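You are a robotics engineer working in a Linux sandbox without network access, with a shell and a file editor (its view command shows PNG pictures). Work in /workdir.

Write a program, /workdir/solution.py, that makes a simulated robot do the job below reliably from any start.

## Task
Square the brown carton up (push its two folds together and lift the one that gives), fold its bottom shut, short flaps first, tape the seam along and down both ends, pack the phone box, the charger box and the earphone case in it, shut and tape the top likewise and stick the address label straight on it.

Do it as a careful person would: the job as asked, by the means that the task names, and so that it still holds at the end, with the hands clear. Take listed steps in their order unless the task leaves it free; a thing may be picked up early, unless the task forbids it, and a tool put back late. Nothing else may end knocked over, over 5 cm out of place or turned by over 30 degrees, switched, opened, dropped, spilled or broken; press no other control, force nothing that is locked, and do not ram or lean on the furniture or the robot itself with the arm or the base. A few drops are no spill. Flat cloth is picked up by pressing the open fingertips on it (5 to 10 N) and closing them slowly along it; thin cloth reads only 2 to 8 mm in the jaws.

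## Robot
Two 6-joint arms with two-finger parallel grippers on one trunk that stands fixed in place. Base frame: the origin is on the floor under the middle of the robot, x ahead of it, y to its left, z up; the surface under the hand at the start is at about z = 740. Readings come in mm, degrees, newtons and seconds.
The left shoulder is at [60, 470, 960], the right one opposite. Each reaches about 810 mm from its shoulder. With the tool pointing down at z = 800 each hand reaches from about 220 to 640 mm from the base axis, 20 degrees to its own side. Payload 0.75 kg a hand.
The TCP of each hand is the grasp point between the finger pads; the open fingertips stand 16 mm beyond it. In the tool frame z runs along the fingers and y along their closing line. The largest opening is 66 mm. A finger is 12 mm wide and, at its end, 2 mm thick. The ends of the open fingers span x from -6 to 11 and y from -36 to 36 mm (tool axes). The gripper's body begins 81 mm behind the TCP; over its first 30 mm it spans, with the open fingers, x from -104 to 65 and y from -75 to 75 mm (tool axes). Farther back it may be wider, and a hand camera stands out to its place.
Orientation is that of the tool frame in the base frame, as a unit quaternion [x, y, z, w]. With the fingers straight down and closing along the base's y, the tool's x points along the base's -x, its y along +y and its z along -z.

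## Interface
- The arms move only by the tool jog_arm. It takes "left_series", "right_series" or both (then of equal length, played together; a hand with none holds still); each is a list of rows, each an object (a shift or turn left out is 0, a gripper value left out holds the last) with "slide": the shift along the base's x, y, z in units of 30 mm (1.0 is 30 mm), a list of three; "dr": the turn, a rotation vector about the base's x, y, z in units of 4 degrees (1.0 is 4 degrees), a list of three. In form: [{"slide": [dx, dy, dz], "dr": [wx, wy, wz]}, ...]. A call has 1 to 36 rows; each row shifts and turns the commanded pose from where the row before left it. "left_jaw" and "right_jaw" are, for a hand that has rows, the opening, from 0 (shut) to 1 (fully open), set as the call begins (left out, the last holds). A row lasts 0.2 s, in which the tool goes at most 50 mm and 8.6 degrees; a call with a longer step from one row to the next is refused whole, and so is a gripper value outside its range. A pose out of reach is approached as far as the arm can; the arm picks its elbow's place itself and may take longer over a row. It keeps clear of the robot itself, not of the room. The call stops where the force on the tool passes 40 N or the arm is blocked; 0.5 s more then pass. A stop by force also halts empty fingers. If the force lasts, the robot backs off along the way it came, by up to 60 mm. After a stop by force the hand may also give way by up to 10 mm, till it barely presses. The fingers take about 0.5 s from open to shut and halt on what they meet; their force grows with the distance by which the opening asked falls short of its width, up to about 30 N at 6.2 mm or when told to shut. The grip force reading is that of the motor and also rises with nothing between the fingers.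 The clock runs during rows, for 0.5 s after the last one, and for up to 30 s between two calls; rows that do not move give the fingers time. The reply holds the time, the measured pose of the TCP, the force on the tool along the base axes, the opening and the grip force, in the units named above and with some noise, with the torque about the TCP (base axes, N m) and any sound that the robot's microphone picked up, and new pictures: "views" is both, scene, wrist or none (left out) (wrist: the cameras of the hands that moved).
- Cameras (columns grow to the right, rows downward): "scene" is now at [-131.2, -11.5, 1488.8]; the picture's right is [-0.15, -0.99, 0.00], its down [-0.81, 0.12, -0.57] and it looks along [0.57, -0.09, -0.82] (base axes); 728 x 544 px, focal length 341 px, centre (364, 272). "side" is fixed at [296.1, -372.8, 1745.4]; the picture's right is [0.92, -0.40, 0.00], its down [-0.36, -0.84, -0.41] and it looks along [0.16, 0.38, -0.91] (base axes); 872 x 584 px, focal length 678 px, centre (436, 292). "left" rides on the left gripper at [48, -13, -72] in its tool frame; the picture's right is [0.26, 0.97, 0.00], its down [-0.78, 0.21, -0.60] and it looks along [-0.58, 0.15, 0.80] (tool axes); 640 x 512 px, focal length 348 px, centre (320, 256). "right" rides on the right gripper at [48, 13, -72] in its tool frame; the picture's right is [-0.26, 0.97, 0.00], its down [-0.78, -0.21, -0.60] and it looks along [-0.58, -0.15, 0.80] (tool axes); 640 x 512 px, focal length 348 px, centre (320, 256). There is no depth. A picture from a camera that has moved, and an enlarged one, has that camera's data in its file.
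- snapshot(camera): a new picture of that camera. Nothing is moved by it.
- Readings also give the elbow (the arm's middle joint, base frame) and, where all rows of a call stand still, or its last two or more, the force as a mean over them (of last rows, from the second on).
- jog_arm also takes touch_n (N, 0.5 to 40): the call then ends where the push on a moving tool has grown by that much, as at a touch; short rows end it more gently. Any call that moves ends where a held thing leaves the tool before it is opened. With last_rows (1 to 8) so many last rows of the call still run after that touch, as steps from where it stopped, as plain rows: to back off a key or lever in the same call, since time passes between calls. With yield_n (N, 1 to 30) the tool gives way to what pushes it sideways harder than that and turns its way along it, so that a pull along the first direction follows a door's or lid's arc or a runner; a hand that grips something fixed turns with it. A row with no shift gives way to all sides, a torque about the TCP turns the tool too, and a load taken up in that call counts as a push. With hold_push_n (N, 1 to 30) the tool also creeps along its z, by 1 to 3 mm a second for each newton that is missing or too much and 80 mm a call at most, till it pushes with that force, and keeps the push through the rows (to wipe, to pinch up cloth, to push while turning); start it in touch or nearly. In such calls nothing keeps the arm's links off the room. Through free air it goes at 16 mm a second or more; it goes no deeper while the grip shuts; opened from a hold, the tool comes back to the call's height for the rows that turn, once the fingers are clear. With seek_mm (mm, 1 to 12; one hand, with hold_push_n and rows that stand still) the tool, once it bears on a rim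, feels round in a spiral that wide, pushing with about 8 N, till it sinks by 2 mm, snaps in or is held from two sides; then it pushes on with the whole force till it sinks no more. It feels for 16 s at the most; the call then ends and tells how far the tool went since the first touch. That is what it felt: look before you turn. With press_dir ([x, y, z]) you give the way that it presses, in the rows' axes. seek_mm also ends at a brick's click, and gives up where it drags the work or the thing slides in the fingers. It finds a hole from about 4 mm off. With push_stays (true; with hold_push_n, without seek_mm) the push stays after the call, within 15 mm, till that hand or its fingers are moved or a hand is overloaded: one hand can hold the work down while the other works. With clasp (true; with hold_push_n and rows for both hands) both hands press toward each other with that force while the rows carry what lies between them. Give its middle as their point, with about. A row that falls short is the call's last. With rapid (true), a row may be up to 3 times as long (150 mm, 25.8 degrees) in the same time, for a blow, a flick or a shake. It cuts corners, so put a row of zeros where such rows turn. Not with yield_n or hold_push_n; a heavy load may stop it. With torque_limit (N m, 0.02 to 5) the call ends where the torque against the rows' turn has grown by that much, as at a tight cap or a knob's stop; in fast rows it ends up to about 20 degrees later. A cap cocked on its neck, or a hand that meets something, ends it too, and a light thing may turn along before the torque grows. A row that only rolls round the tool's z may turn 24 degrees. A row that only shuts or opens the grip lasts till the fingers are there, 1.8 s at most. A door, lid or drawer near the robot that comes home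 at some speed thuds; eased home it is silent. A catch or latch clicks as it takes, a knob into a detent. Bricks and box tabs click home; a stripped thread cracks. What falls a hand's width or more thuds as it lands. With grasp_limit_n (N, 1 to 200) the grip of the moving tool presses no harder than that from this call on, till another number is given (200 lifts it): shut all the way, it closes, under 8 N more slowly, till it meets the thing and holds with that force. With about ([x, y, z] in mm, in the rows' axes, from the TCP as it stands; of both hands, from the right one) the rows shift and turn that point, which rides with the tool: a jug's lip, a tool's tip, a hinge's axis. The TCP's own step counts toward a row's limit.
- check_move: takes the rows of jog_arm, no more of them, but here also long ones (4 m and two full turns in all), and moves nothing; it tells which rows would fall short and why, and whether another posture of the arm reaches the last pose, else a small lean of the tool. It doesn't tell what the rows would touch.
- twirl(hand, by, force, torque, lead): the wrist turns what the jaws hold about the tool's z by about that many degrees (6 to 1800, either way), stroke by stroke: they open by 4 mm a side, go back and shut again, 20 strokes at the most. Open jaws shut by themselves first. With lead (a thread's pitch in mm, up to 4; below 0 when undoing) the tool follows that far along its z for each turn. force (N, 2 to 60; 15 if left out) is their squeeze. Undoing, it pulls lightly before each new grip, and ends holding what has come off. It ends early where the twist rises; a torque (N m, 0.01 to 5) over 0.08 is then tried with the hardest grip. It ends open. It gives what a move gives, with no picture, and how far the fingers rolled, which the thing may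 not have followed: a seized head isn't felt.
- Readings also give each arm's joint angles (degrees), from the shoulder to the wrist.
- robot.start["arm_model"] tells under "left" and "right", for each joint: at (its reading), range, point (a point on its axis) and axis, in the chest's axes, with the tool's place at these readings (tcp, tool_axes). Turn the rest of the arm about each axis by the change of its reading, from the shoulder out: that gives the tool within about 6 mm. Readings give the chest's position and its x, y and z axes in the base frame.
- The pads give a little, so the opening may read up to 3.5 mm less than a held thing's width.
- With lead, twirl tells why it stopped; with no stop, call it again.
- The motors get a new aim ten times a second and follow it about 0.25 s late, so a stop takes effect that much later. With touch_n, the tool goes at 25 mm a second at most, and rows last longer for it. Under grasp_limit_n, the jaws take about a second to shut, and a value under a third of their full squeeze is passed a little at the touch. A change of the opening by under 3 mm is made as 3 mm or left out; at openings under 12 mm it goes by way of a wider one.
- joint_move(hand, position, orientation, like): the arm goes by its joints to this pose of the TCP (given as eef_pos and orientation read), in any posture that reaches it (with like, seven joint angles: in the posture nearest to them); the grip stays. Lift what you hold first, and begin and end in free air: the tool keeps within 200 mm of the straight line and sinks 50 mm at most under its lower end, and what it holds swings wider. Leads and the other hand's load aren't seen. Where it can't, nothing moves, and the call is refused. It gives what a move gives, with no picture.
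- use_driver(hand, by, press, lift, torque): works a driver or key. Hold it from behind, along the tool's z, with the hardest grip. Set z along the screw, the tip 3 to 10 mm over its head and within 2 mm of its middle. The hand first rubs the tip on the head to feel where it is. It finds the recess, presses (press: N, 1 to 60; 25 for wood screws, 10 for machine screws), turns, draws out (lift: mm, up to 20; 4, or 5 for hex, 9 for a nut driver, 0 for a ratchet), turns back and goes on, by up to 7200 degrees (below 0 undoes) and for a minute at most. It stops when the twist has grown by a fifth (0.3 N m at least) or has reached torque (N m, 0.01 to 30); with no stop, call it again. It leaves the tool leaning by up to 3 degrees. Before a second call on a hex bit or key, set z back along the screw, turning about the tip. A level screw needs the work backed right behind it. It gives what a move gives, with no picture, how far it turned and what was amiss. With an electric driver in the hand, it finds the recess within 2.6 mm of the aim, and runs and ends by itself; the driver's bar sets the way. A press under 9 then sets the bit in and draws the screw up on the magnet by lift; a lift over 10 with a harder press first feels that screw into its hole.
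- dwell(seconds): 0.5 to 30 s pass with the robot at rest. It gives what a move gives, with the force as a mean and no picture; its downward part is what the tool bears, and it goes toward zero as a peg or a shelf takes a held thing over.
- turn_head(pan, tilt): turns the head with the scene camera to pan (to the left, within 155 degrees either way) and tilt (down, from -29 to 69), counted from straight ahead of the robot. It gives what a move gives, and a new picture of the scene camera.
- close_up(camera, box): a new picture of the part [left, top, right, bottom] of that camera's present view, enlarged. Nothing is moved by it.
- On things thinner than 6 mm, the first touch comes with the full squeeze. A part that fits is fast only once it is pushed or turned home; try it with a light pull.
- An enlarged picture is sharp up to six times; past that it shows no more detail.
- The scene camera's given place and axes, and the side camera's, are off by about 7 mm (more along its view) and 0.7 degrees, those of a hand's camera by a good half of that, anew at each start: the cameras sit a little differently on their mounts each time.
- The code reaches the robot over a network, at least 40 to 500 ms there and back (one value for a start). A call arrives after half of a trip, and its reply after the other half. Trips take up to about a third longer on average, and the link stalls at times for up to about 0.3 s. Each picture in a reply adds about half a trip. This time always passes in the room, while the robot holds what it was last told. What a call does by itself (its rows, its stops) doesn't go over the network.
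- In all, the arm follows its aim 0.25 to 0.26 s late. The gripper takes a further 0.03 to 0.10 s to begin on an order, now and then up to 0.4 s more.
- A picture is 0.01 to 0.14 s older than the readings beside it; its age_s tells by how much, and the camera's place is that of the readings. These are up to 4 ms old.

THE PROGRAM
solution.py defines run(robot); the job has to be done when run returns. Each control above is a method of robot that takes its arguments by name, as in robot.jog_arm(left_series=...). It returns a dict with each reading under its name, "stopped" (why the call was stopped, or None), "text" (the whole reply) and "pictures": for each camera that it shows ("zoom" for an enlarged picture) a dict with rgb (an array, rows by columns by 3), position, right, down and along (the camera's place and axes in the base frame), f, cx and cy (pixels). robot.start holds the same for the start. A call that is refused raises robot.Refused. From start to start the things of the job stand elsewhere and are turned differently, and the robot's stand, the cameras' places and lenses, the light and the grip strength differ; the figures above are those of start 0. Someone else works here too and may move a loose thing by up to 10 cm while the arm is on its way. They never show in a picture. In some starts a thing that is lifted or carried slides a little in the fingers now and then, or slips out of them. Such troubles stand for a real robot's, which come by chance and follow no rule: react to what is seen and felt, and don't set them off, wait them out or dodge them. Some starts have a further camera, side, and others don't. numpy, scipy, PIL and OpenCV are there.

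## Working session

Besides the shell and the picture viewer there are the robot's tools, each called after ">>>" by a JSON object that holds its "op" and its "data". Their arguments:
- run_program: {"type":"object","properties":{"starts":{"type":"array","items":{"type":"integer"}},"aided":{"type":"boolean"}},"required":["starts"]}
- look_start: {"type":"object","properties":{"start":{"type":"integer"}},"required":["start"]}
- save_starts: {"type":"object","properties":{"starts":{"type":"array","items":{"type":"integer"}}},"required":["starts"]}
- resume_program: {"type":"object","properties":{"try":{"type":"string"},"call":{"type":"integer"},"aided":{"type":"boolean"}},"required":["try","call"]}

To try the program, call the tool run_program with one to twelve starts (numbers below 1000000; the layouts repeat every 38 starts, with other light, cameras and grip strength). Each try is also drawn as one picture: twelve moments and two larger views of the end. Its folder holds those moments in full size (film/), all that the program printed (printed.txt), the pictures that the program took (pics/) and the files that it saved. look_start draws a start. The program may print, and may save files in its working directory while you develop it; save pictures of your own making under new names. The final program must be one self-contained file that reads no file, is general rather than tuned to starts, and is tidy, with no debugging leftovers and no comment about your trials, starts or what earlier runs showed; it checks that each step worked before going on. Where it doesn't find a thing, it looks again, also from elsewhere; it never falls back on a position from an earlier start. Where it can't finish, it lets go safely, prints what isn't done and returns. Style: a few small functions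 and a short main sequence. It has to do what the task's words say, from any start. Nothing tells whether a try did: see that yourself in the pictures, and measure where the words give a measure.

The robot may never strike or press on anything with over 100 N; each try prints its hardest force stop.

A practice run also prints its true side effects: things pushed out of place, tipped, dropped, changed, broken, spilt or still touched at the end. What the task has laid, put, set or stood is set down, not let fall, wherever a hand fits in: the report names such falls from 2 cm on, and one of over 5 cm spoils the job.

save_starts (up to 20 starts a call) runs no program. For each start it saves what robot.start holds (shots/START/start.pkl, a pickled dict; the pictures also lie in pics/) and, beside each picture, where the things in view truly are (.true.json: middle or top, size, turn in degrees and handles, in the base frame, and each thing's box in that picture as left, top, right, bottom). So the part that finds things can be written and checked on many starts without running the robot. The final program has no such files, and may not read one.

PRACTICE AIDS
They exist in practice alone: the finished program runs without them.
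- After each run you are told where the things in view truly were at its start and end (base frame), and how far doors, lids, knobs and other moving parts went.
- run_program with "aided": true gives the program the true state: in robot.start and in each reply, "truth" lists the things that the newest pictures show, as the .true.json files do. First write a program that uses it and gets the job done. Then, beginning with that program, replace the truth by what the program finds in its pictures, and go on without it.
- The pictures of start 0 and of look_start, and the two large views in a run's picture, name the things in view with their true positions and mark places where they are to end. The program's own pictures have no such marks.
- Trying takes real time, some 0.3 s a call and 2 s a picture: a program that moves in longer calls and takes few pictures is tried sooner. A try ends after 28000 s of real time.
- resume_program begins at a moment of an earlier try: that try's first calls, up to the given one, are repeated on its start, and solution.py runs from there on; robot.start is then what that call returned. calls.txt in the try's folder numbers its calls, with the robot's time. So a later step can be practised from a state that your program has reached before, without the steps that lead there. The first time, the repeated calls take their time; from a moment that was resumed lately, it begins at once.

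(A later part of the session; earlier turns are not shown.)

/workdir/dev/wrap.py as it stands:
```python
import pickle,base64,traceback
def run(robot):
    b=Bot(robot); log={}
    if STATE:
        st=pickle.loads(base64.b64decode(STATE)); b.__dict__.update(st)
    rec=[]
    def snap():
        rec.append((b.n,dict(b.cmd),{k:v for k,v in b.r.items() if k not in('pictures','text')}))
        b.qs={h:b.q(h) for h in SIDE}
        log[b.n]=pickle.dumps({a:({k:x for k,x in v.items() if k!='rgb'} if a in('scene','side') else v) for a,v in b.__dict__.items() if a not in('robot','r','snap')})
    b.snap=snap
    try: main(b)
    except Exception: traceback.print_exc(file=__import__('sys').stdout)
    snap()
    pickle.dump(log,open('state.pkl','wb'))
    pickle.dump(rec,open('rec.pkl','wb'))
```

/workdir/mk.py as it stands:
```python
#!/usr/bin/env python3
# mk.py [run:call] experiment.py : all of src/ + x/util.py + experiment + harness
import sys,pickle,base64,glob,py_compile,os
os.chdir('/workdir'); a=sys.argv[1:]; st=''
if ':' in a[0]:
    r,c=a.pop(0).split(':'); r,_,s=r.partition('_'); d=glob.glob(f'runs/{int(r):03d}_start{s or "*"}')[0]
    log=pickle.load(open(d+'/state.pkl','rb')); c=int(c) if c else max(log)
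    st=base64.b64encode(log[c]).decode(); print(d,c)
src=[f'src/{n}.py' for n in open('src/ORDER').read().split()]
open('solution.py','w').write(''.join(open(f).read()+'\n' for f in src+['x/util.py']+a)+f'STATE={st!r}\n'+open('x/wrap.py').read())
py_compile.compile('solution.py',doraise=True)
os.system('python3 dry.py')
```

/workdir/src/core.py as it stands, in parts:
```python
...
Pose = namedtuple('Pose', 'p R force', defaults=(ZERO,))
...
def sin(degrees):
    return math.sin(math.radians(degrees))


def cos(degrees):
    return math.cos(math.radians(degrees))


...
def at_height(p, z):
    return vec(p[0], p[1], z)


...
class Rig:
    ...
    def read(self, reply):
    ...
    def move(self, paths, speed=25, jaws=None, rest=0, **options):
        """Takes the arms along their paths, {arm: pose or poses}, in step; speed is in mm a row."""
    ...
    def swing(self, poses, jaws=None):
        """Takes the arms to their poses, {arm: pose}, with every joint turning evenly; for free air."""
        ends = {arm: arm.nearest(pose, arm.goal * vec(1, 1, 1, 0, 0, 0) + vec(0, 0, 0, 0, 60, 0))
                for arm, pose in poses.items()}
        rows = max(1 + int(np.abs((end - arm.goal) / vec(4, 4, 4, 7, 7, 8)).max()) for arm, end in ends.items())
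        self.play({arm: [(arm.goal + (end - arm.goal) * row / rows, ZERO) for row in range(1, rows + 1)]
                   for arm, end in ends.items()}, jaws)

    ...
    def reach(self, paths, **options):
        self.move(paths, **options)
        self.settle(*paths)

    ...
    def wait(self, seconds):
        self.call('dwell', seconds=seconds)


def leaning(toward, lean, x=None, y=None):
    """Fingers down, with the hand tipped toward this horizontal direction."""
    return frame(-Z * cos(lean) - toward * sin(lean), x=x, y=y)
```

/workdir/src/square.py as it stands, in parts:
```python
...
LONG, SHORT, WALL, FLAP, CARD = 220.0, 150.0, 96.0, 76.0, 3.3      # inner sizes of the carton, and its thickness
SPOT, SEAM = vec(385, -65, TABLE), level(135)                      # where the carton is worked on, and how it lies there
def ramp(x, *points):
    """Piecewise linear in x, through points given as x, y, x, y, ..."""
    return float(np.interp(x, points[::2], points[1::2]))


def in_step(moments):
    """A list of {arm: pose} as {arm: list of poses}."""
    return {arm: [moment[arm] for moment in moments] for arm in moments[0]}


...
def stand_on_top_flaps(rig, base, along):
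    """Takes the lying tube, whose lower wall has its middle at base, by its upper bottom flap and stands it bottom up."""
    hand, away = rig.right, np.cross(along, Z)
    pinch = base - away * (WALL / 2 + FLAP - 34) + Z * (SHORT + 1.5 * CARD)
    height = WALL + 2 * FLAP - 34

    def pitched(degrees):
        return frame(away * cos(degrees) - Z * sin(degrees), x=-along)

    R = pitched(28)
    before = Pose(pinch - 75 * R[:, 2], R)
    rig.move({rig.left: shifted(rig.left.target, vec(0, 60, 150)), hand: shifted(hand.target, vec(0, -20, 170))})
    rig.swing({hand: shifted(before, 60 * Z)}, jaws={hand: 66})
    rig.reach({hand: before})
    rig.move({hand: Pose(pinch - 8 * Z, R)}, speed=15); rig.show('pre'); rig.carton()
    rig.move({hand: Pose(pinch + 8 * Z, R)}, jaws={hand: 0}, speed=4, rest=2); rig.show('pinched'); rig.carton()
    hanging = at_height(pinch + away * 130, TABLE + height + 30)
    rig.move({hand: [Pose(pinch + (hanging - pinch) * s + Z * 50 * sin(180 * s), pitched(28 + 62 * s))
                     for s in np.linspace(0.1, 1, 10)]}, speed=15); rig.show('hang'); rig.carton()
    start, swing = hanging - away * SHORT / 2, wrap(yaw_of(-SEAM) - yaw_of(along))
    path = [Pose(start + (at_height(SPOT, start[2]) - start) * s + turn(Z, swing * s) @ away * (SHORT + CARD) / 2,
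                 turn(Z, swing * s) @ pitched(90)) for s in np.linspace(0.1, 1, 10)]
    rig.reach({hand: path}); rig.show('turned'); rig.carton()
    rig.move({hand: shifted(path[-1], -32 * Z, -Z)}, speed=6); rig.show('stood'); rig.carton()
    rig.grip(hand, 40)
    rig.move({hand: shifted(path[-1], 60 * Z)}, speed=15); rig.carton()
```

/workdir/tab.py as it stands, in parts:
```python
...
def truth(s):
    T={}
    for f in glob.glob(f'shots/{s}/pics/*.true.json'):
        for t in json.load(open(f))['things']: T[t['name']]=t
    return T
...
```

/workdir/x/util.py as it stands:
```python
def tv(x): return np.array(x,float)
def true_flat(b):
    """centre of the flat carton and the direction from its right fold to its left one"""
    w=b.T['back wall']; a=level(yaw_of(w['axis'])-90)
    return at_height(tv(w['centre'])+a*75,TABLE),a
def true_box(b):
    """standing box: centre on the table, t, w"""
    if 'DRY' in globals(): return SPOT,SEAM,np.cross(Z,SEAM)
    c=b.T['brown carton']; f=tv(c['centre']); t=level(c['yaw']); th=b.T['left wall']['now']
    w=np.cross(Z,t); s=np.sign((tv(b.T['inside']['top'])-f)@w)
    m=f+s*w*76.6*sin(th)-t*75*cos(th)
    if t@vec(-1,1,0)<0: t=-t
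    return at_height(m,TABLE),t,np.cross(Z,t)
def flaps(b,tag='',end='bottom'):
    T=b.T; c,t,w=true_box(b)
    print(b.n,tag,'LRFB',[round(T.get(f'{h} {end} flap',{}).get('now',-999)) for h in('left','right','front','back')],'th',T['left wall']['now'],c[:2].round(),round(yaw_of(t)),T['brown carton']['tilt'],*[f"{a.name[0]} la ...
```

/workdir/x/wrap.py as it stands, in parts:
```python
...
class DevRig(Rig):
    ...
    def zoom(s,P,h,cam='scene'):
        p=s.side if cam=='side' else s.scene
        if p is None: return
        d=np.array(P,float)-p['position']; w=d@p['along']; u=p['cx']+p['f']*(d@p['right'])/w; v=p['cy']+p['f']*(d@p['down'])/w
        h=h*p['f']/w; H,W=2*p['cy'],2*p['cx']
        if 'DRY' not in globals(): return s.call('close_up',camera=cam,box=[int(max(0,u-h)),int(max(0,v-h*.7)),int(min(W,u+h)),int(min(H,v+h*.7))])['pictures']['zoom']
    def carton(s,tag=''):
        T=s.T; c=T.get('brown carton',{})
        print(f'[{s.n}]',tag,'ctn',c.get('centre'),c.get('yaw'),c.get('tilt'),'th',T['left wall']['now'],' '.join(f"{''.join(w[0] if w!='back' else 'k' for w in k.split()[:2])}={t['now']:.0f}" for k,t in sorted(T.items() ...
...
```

>>> {"op": "resume_program", "data": {"try": "062_start25", "call": 31, "aided": true}}

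```text
start 25: the program ran to its end; ended at 157 s after 15 calls; force stops 0; side effects: none; picture: runs/063_start25/film.png
truly, at the start (base frame, mm): brown carton middle [430.0, -145.0, 742.0], turned -90.0 degrees; phone box middle [320.0, 80.0, 757.0], turned -88.0 degrees; brown carton inside top [388.0, -145.0, 818.0], turned -90.0 degrees; charger box middle [396.0, 152.0, 757.0], turned 4.0 degrees; earphone case middle [604.0, -40.0, 752.0], turned -114.0 degrees; address label middle [585.0, 80.0, 815.0], turned -90.0 degrees; brown carton back wall middle [430.0, -295.0, 751.0], turned to 178.0 degrees (shut 90.0, open 0.0); brown carton back top flap middle [516.0, -295.0, 751.0], turned to 0.0 degrees (shut 90.0, open 0.0); brown carton back bottom flap middle [344.0, -295.0, 751.0], turned to 0.0 degrees (shut 90.0, open 0.0); brown carton front top flap middle [516.0, -145.0, 742.0], turned to 0.0 degrees (shut 90.0, open 0.0); brown carton left wall middle [430.0, -110.0, 748.0], turned to 2.0 degrees (shut 90.0, open 0.0); brown carton left top flap middle [512.0, -110.0, 748.0], turned to 0.0 degrees (shut 90.0, open 0.0); brown carton front bottom flap middle [344.0, -145.0, 742.0], turned to 0.0 degrees (shut 90.0, open 0.0); brown carton left bottom flap middle [348.0, -110.0, 748.0], turned to 0.0 degrees (shut 90.0, open 0.0); blue tape gun middle [464.0, -543.0, 769.0], turned 5.0 degrees; yellow test lead middle [325.0, 336.0, 743.0]
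truly, at the end (base frame, mm): brown carton middle [455.0, -41.0, 864.0], turned 139.0 degrees; phone box middle [315.0, 82.0, 757.0], turned -90.0 degrees; brown carton inside top [405.0, -99.0, 906.0], turned 139.0 degrees; charger box middle [396.0, 152.0, 757.0], turned 4.0 degrees; earphone case middle [604.0, -40.0, 752.0], turned -114.0 degrees; address label middle [585.0, 80.0, 815.0], turned -90.0 degrees; brown carton back bottom flap middle [337.0, -145.0, 950.0], turned to -5.0 degrees (shut 90.0, open 0.0); brown carton right bottom flap middle [313.0, -19.0, 946.0], turned to 0.0 degrees (shut 90.0, open 0.0); brown carton right wall middle [313.0, -19.0, 864.0], turned to 81.9 degrees (shut 90.0, open 0.0); brown carton front bottom flap middle [455.0, -42.0, 950.0], turned to 0.2 degrees (shut 90.0, open 0.0); brown carton left bottom flap middle [482.0, -166.0, 946.0], turned to -0.0 degrees (shut 90.0, open 0.0); brown carton back wall middle [340.0, -143.0, 864.0], turned to 98.1 degrees (shut 90.0, open 0.0); brown carton right top flap middle [313.0, -19.0, 782.0], turned to 0.1 degrees (shut 90.0, open 0.0); brown carton front top flap middle [454.0, -42.0, 778.0], turned to 1.5 degrees (shut 90.0, open 0.0); brown carton left wall middle [482.0, -166.0, 864.0], turned to 81.9 degrees (shut 90.0, open 0.0); label feeder middle [611.0, 80.0, 777.0], turned -90.0 degrees
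truly, parts that move: brown carton back wall turns from 90 (shut) to 0 (open) degrees: 178 at the start, 45 to 178 on the way, 98.1 at the end; brown carton back top flap turns from 90 (shut) to 0 (open) degrees: 0 at the start, 0 to 0.1 on the way, 0.1 at the end; brown carton back bottom flap turns from 90 (shut) to 0 (open) degrees: 0 at the start, -20.3 to 0 on the way, -5 at the end; brown carton front top flap turns from 90 (shut) to 0 (open) degrees: 0 at the start, 0 to 1.8 on the way, 1.5 at the end; brown carton left wall turns from 90 (shut) to 0 (open) degrees: 2 at the start, 2 to 135 on the way, 81.9 at the end; brown carton left top flap turns from 90 (shut) to 0 (open) degrees: 0 at the start, 0 to 0 on the way, 0 at the end; brown carton front bottom flap turns from 90 (shut) to 0 (open) degrees: 0 at the start, 0 to 0.2 on the way, 0.2 at the end; brown carton left bottom flap turns from 90 (shut) to 0 (open) degrees: 0 at the start, 0 to 0 on the way, -0 at the end
[36] pre L[385.  99. 913.] lag[-5.  4. -0.] F[ 5. -3. -2.] w0 R[ 300. -165.  885.] lag[-3.  1.  2.] F[-2. -6.  4.] w66
[36]  ctn [387.0, -163.0, 742.0] -89.0 0 th 92.6 
[37] pinched L[385.  99. 914.] lag[-5.  4. -1.] F[ 5. -3. -1.] w0 R[ 302. -165.  906.] lag[-5.  0. -3.] F[ 2. -1. -6.] w3
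[37]  ctn [384.0, -162.0, 743.0] -90.0 1 th 92.2 kb=-20
[38] hang L[385.  99. 914.] lag[-5.  4. -1.] F[ 4. -2. -2.] w0 R[ 431. -163.  983.] lag[-4.  1.  1.] F[-10.  -8.  -5.] w2
[38]  ctn [284.0, -164.0, 884.0] -86.0 83 th 90.7 kb=-8
[42] turned L[385.  99. 915.] lag[-5.  4. -2.] F[ 2. -2. -1.] w0 R[ 332. -120.  986.] lag[-1.  1. -2.] F[-5. -7. -4.] w2
[42]  ctn [449.0, -42.0, 876.0] 138.0 78 th 83.7 kb=-10
[43] stood L[385.  99. 915.] lag[-5.  4. -2.] F[ 2. -2. -1.] w0 R[ 331. -120.  954.] lag[-0.  1. -2.] F[0. 0. 5.] w2
[43]  ctn [457.0, -36.0, 865.0] 139.0 87 th 81.8 kb=-3
[45]  ctn [455.0, -41.0, 864.0] 139.0 90 th 81.9 kb=-5
45  LRFB [0, 0, 0, -5] th 81.9 [ 413. -105.] 139 90 l lag[ 6.  1. -3.] F3 r lag[ 2.  2. -1.] F12
 [('back wall', [340.0, -143.0, 864.0]), ('left wall', [482.0, -166.0, 864.0]), ('right wall', [388.0, -270.0, 819.0])] {'name': 'brown carton', 'centre': [455.0, -41.0, 864.0], 'size': [220.0, 96.0, 4.0], 'yaw': 139.0, 'tilt': 90, 'foot_top_z': [816.0, 912.0]}
```

```bash
cd /workdir
sed -i 's/m=f+s\*w\*76.6\*sin(th)-t\*75\*cos(th)/m=f+s*w*76.6*sin(th)+t*75*cos(th)/' x/util.py
python3 - <<'E'
import re
s=open('/workdir/src/square.py').read()
s=re.sub(r"; rig\.show\('\w+'\)","",s); s=s.replace("; rig.carton()","")
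open('/workdir/src/square.py','w').write(s)
E
cat > src/flaps.py <<'E'
# ---------------------------------------------------------------- flaps

# A standing carton: the middle of its upper rim, at the height of the long flaps' hinges, and the way of its seam.
Box = namedtuple('Box', 'top along')


def on_flap(hinge, outward, angle, radius, R, force=0.0, gap=0.0):
    """Fingertips on the outside of a flap that is folded in by angle."""
    normal = Z * sin(angle) + outward * cos(angle)
    clear = CARD / 2 + 6 * abs(R[:, 0] @ normal) + gap
    return Pose(hinge + (Z * cos(angle) - outward * sin(angle)) * radius + normal * clear, R, -normal * force)


def fold_short_flaps(rig, box):
    """Folds both short flaps in at once, and creases them past level so that they stay down."""
    def hands(angle, radius=None, bearing=0.0, gap=0.0):
        radius = radius or ramp(angle, 90, 42, 135, 32)
        poses = {}
        for arm in rig.arms:
            outward = box.along * arm.side
            R = leaning(outward, ramp(angle, 90, 24, 135, 12), x=box.along)
            hinge = box.top + outward * (LONG + CARD) / 2 - 4 * Z
            poses[arm] = on_flap(hinge, outward, angle, radius, R, bearing * 2.6 * angle / radius, gap)
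        return poses

    rig.swing(hands(0, 125, gap=35), jaws={rig.left: 50, rig.right: 50})
    rig.reach(hands(0, gap=25)); flaps(rig,'ready',END)
    rig.move(hands(0), speed=8)
    for a in (20,40,65,90,115,135):
        rig.move(in_step([hands(a-10, bearing=1),hands(a, bearing=1)]), speed=8); flaps(rig,a,END)
    rig.zoom(box.top,200)
    rig.wait(30); flaps(rig,'dwelt',END)
    rig.move(in_step([hands(a) for a in (110, 85, 60)]), speed=15)
    rig.move(hands(40, 110)); flaps(rig,'free',END)

E
echo core square flaps > src/ORDER
cat > x/f1.py <<'E'
END='bottom'
def main(b):
    c,t,w=true_box(b); fold_short_flaps(b,Box(at_height(c,912),t)); b.zoom(c+170*Z,200)
E
./mk.py 63:45 x/f1.py
```

```text
, line 422, in main
    c,t,w=true_box(b); fold_short_flaps(b,Box(at_height(c,912),t)); b.zoom(c+170*Z,200)
                       ~~~~~~~~~~~~~~~~^^^^^^^^^^^^^^^^^^^^^^^^^^^
  File "solution.py", line 392, in fold_short_flaps
    rig.swing(hands(0, 125, gap=35), jaws={rig.left: 50, rig.right: 50})
    ~~~~~~~~~^^^^^^^^^^^^^^^^^^^^^^^^^^^^^^^^^^^^^^^^^^^^^^^^^^^^^^^^^^^
  File "solution.py", line 240, in swing
    ends = {arm: arm.nearest(pose, arm.goal * vec(1, 1, 1, 0, 0, 0) + vec(0, 0, 0, 0, 60, 0))
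                 ~~~~~~~~~~~^^^^^^^^^^^^^^^^^^^^^^^^^^^^^^^^^^^^^^^^^^^^^^^^^^^^^^^^^^^^^^^^^
  File "solution.py", line 159, in nearest
    raise Trouble(f'the {self.name} hand cannot reach {np.round(pose.p)}')
sol.Trouble: the right hand cannot reach [ 494. -174. 1033.]
[45] end L[385.  99. 916.] lag[-5.  4. -3.] F[ 2. -2. -1.] w0 R[ 333. -119. 1045.] lag[-3.  0. -1.] F[-7. -9. -4.] w40

dry
runs/063_start25 45
```

```bash
cd /workdir; python3 - <<'E'
s=open('/workdir/src/flaps.py').read()
s=s.replace("R = leaning(outward, ramp(angle, 90, 24, 135, 12), x=box.along)","R = leaning(outward, 10 if radius > FLAP else ramp(angle, 90, 24, 135, 12), x=box.along)")
s=s.replace("hands(0, 125, gap=35)","hands(0, 100, gap=25)")
open('/workdir/src/flaps.py','w').write(s)
E
./mk.py 63:45 x/f1.py
```

```text
Traceback (most recent call last):
  File "solution.py", line 422, in main
    c,t,w=true_box(b); fold_short_flaps(b,Box(at_height(c,912),t)); b.zoom(c+170*Z,200)
                       ~~~~~~~~~~~~~~~~^^^^^^^^^^^^^^^^^^^^^^^^^^^
  File "solution.py", line 400, in fold_short_flaps
    rig.move(hands(40, 110)); flaps(rig,'free',END)
    ~~~~~~~~^^^^^^^^^^^^^^^^
  File "solution.py", line 234, in move
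    track.append((arm.nearest(pose, track[-1][0], within=50), pose.force))
                  ~~~~~~~~~~~^^^^^^^^^^^^^^^^^^^^^^^^^^^^^^^
  File "solution.py", line 159, in nearest
    raise Trouble(f'the {self.name} hand cannot reach {np.round(pose.p)}')
sol.Trouble: the left hand cannot reach [353. -33. 996.]
[56] end L[331. -11. 931.] lag[0. 0. 0.] F[ 2. -2. -1.] w0 R[ 439. -119.  931.] lag[0. 0. 0.] F[-7. -9. -4.] w40

dry left: [ 42.  12.  73. -11.  50.  19.] .. [67. 33. 97. 26. 80. 27.] right: [26. 20. 36.  1. 80. 73.] .. [ 50.  42.  65.  24. 106.  95.]
runs/063_start25 45
```

```bash
cd /workdir; python3 - <<'E'
s=open('/workdir/src/flaps.py').read()
s=s.replace("""    rig.move(in_step([hands(a) for a in (110, 85, 60)]), speed=15)
    rig.move(hands(40, 110))""","""    rig.move(in_step([hands(a) for a in (110, 85, 60, 30)]), speed=15)
    rig.move(hands(0, 100, gap=25))""")
open('/workdir/src/flaps.py','w').write(s)
E
./mk.py 63:45 x/f1.py
```

```text
dry left: [ 42.  12.  73. -11.  50.  19.] .. [67. 33. 97. 26. 80. 27.] right: [26. 20. 36.  1. 80. 73.] .. [ 50.  42.  65.  24. 106.  95.]
runs/063_start25 45
```

>>> {"op": "resume_program", "data": {"try": "063_start25", "call": 45, "aided": true}}

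```text
start 25: the program ran to its end; ended at 156 s after 0 calls; force stops 0; side effects: none; picture: runs/064_start25/film.png
truly, at the start (base frame, mm): brown carton middle [430.0, -145.0, 742.0], turned -90.0 degrees; phone box middle [320.0, 80.0, 757.0], turned -88.0 degrees; brown carton inside top [388.0, -145.0, 818.0], turned -90.0 degrees; charger box middle [396.0, 152.0, 757.0], turned 4.0 degrees; earphone case middle [604.0, -40.0, 752.0], turned -114.0 degrees; address label middle [585.0, 80.0, 815.0], turned -90.0 degrees; brown carton back wall middle [430.0, -295.0, 751.0], turned to 178.0 degrees (shut 90.0, open 0.0); brown carton back top flap middle [516.0, -295.0, 751.0], turned to 0.0 degrees (shut 90.0, open 0.0); brown carton back bottom flap middle [344.0, -295.0, 751.0], turned to 0.0 degrees (shut 90.0, open 0.0); brown carton front top flap middle [516.0, -145.0, 742.0], turned to 0.0 degrees (shut 90.0, open 0.0); brown carton left wall middle [430.0, -110.0, 748.0], turned to 2.0 degrees (shut 90.0, open 0.0); brown carton left top flap middle [512.0, -110.0, 748.0], turned to 0.0 degrees (shut 90.0, open 0.0); brown carton front bottom flap middle [344.0, -145.0, 742.0], turned to 0.0 degrees (shut 90.0, open 0.0); brown carton left bottom flap middle [348.0, -110.0, 748.0], turned to 0.0 degrees (shut 90.0, open 0.0); blue tape gun middle [464.0, -543.0, 769.0], turned 5.0 degrees; yellow test lead middle [325.0, 336.0, 743.0]
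truly, at the end (base frame, mm): brown carton middle [455.0, -41.0, 864.0], turned 139.0 degrees; phone box middle [315.0, 82.0, 757.0], turned -90.0 degrees; brown carton inside top [405.0, -99.0, 906.0], turned 139.0 degrees; charger box middle [396.0, 152.0, 757.0], turned 4.0 degrees; earphone case middle [604.0, -40.0, 752.0], turned -114.0 degrees; address label middle [585.0, 80.0, 815.0], turned -90.0 degrees; brown carton back bottom flap middle [337.0, -145.0, 950.0], turned to -5.0 degrees (shut 90.0, open 0.0); brown carton right bottom flap middle [313.0, -19.0, 946.0], turned to 0.0 degrees (shut 90.0, open 0.0); brown carton right wall middle [313.0, -19.0, 864.0], turned to 81.9 degrees (shut 90.0, open 0.0); brown carton front bottom flap middle [455.0, -42.0, 950.0], turned to 0.2 degrees (shut 90.0, open 0.0); brown carton left bottom flap middle [482.0, -166.0, 946.0], turned to -0.0 degrees (shut 90.0, open 0.0); brown carton back wall middle [340.0, -143.0, 864.0], turned to 98.1 degrees (shut 90.0, open 0.0); brown carton right top flap middle [313.0, -19.0, 782.0], turned to 0.1 degrees (shut 90.0, open 0.0); brown carton front top flap middle [454.0, -42.0, 778.0], turned to 1.5 degrees (shut 90.0, open 0.0); brown carton left wall middle [482.0, -166.0, 864.0], turned to 81.9 degrees (shut 90.0, open 0.0); label feeder middle [611.0, 80.0, 777.0], turned -90.0 degrees
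truly, parts that move: brown carton back wall turns from 90 (shut) to 0 (open) degrees: 178 at the start, 86.7 to 178 on the way, 98.1 at the end; brown carton back top flap turns from 90 (shut) to 0 (open) degrees: 0 at the start, 0 to 0.1 on the way, 0.1 at the end; brown carton back bottom flap turns from 90 (shut) to 0 (open) degrees: 0 at the start, -20.3 to 0 on the way, -5 at the end; brown carton front top flap turns from 90 (shut) to 0 (open) degrees: 0 at the start, 0 to 1.8 on the way, 1.5 at the end; brown carton left wall turns from 90 (shut) to 0 (open) degrees: 2 at the start, 2 to 93.3 on the way, 81.9 at the end; brown carton left top flap turns from 90 (shut) to 0 (open) degrees: 0 at the start, 0 to 0 on the way, 0 at the end; brown carton front bottom flap turns from 90 (shut) to 0 (open) degrees: 0 at the start, 0 to 0.2 on the way, 0.2 at the end; brown carton left bottom flap turns from 90 (shut) to 0 (open) degrees: 0 at the start, 0 to 0 on the way, -0 at the end
Traceback (most recent call last):
  File "solution.py", line 422, in main
    c,t,w=true_box(b); fold_short_flaps(b,Box(at_height(c,912),t)); b.zoom(c+170*Z,200)
                       ~~~~~~~~~~~~~~~~^^^^^^^^^^^^^^^^^^^^^^^^^^^
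  File "solution.py", line 392, in fold_short_flaps
    rig.swing(hands(0, 100, gap=25), jaws={rig.left: 50, rig.right: 50})
    ~~~~~~~~~^^^^^^^^^^^^^^^^^^^^^^^^^^^^^^^^^^^^^^^^^^^^^^^^^^^^^^^^^^^
  File "solution.py", line 240, in swing
    ends = {arm: arm.nearest(pose, arm.goal * vec(1, 1, 1, 0, 0, 0) + vec(0, 0, 0, 0, 60, 0))
                 ~~~~~~~~~~~^^^^^^^^^^^^^^^^^^^^^^^^^^^^^^^^^^^^^^^^^^^^^^^^^^^^^^^^^^^^^^^^^
  File "solution.py", line 159, in nearest
    raise Trouble(f'the {self.name} hand cannot reach {np.round(pose.p)}')
<run_path>.Trouble: the right hand cannot reach [ 506. -186. 1008.]
[45] end L[385.  99. 916.] lag[-5.  4. -3.] F[ 2. -2. -1.] w0 R[ 333. -119. 1045.] lag[-3.  0. -1.] F[-7. -9. -4.] w40
```

```bash
cd /workdir; cat tab.py | head -20; cat > tmp/all.py <<'E'
import sys; sys.path.insert(0,'/workdir')
from tab import truth
import numpy as np,cv2,collections
S=.33; W,H=int(960*S),int(560*S)
tiles=[]; names=collections.Counter()
for s in range(38):
    T=truth(s); im=np.full((H,W,3),255,np.uint8)
    px=lambda p:(int((340-p[1])*S),int((760-p[0])*S))
    def rect(c,sz,yaw,col,th=-1):
        a=np.radians(yaw); u=np.array([np.cos(a),np.sin(a)]); v=np.array([-u[1],u[0]])
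        P=np.array([px(np.array(c[:2])+u*sz[0]/2*i+v*sz[1]/2*j) for i,j in((1,1),(1,-1),(-1,-1),(-1,1))])
        cv2.fillPoly(im,[P],col) if th<0 else cv2.polylines(im,[P],True,col,th)
    c=T['brown carton']; a=np.radians(c['yaw']); m=np.array(c['centre'][:2])+75*np.array([np.cos(a),np.sin(a)])
    rect(m,(370,248),c['yaw'],(150,190,220))
    for k,t in T.items():
        if 'carton' in k: continue
        col={'phone box':(150,150,150),'charger box':(0,130,255),'earphone case':(0,170,0),'blue tape gun':(255,120,0),'label feeder':(0,0,0),'address label':(200,0,200)}.get(k,(0,0,255))
        if 'size' in t and 'centre' in t: rect(t['centre'],t['size'],t.get('yaw',0),col,1 if 'gun' in k or 'label' in k else -1)
        elif 'corners' in t: cv2.polylines(im,[np.array([px(p) for p in t['corners']])],True,col,1)
        if col==(0,0,255) and t.get('centre',[0,999])[1]<400: names[k]+=1
    rect((360,-70),(227,157),138,(0,0,0),1); cv2.line(im,px((240,340)),px((240,-620)),(0,0,0),1); cv2.line(im,px((240,0)),px((260,0)),(0,0,0),1)
    cv2.putText(im,str(s),(W-30,15),0,.5,(0,0,0),1); im[0]=im[:,0]=100; tiles.append(im)
tiles+=[tiles[0]*0]*2
cv2.imwrite('tmp/a.png',np.vstack([np.hstack(tiles[i:i+5]) for i in range(0,40,5)])); print(names)
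E
python3 tmp/all.py
```

```text
import json,glob,pickle,numpy as np
def truth(s):
    T={}
    for f in glob.glob(f'shots/{s}/pics/*.true.json'):
        for t in json.load(open(f))['things']: T[t['name']]=t
    return T
if __name__=='__main__':
  for s in range(38):
    T=truth(s)
    for n in ['blue tape gun','brown carton','dust brush']:
        if n in T:
            t=dict(T[n]); t.pop('box',None); t.pop('name'); print(s,n,t)Traceback (most recent call last):
  File "/workdir/tmp/all.py", line 13, in <module>
    c=T['brown carton']; a=np.radians(c['yaw']); m=np.array(c['centre'][:2])+75*np.array([np.cos(a),np.sin(a)])
      ~^^^^^^^^^^^^^^^^
KeyError: 'brown carton'
```

View /workdir/tmp/a.png

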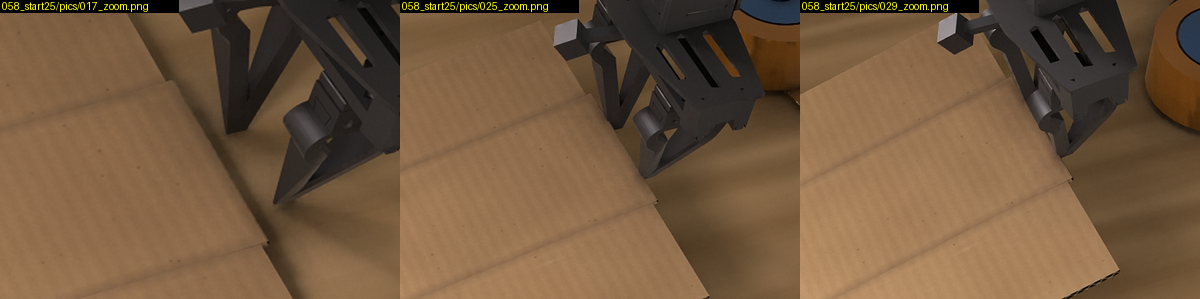

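```bash
cd /workdir; ls
```

```text
__pycache__
camerr.py
dev
dry.py
hd.sh
lay.py
mk.py
mk.sh
mont.py
ortho.py
pics
runs
shots
solution.py
src
start0
tab.py
tmp
x
z.sh
```

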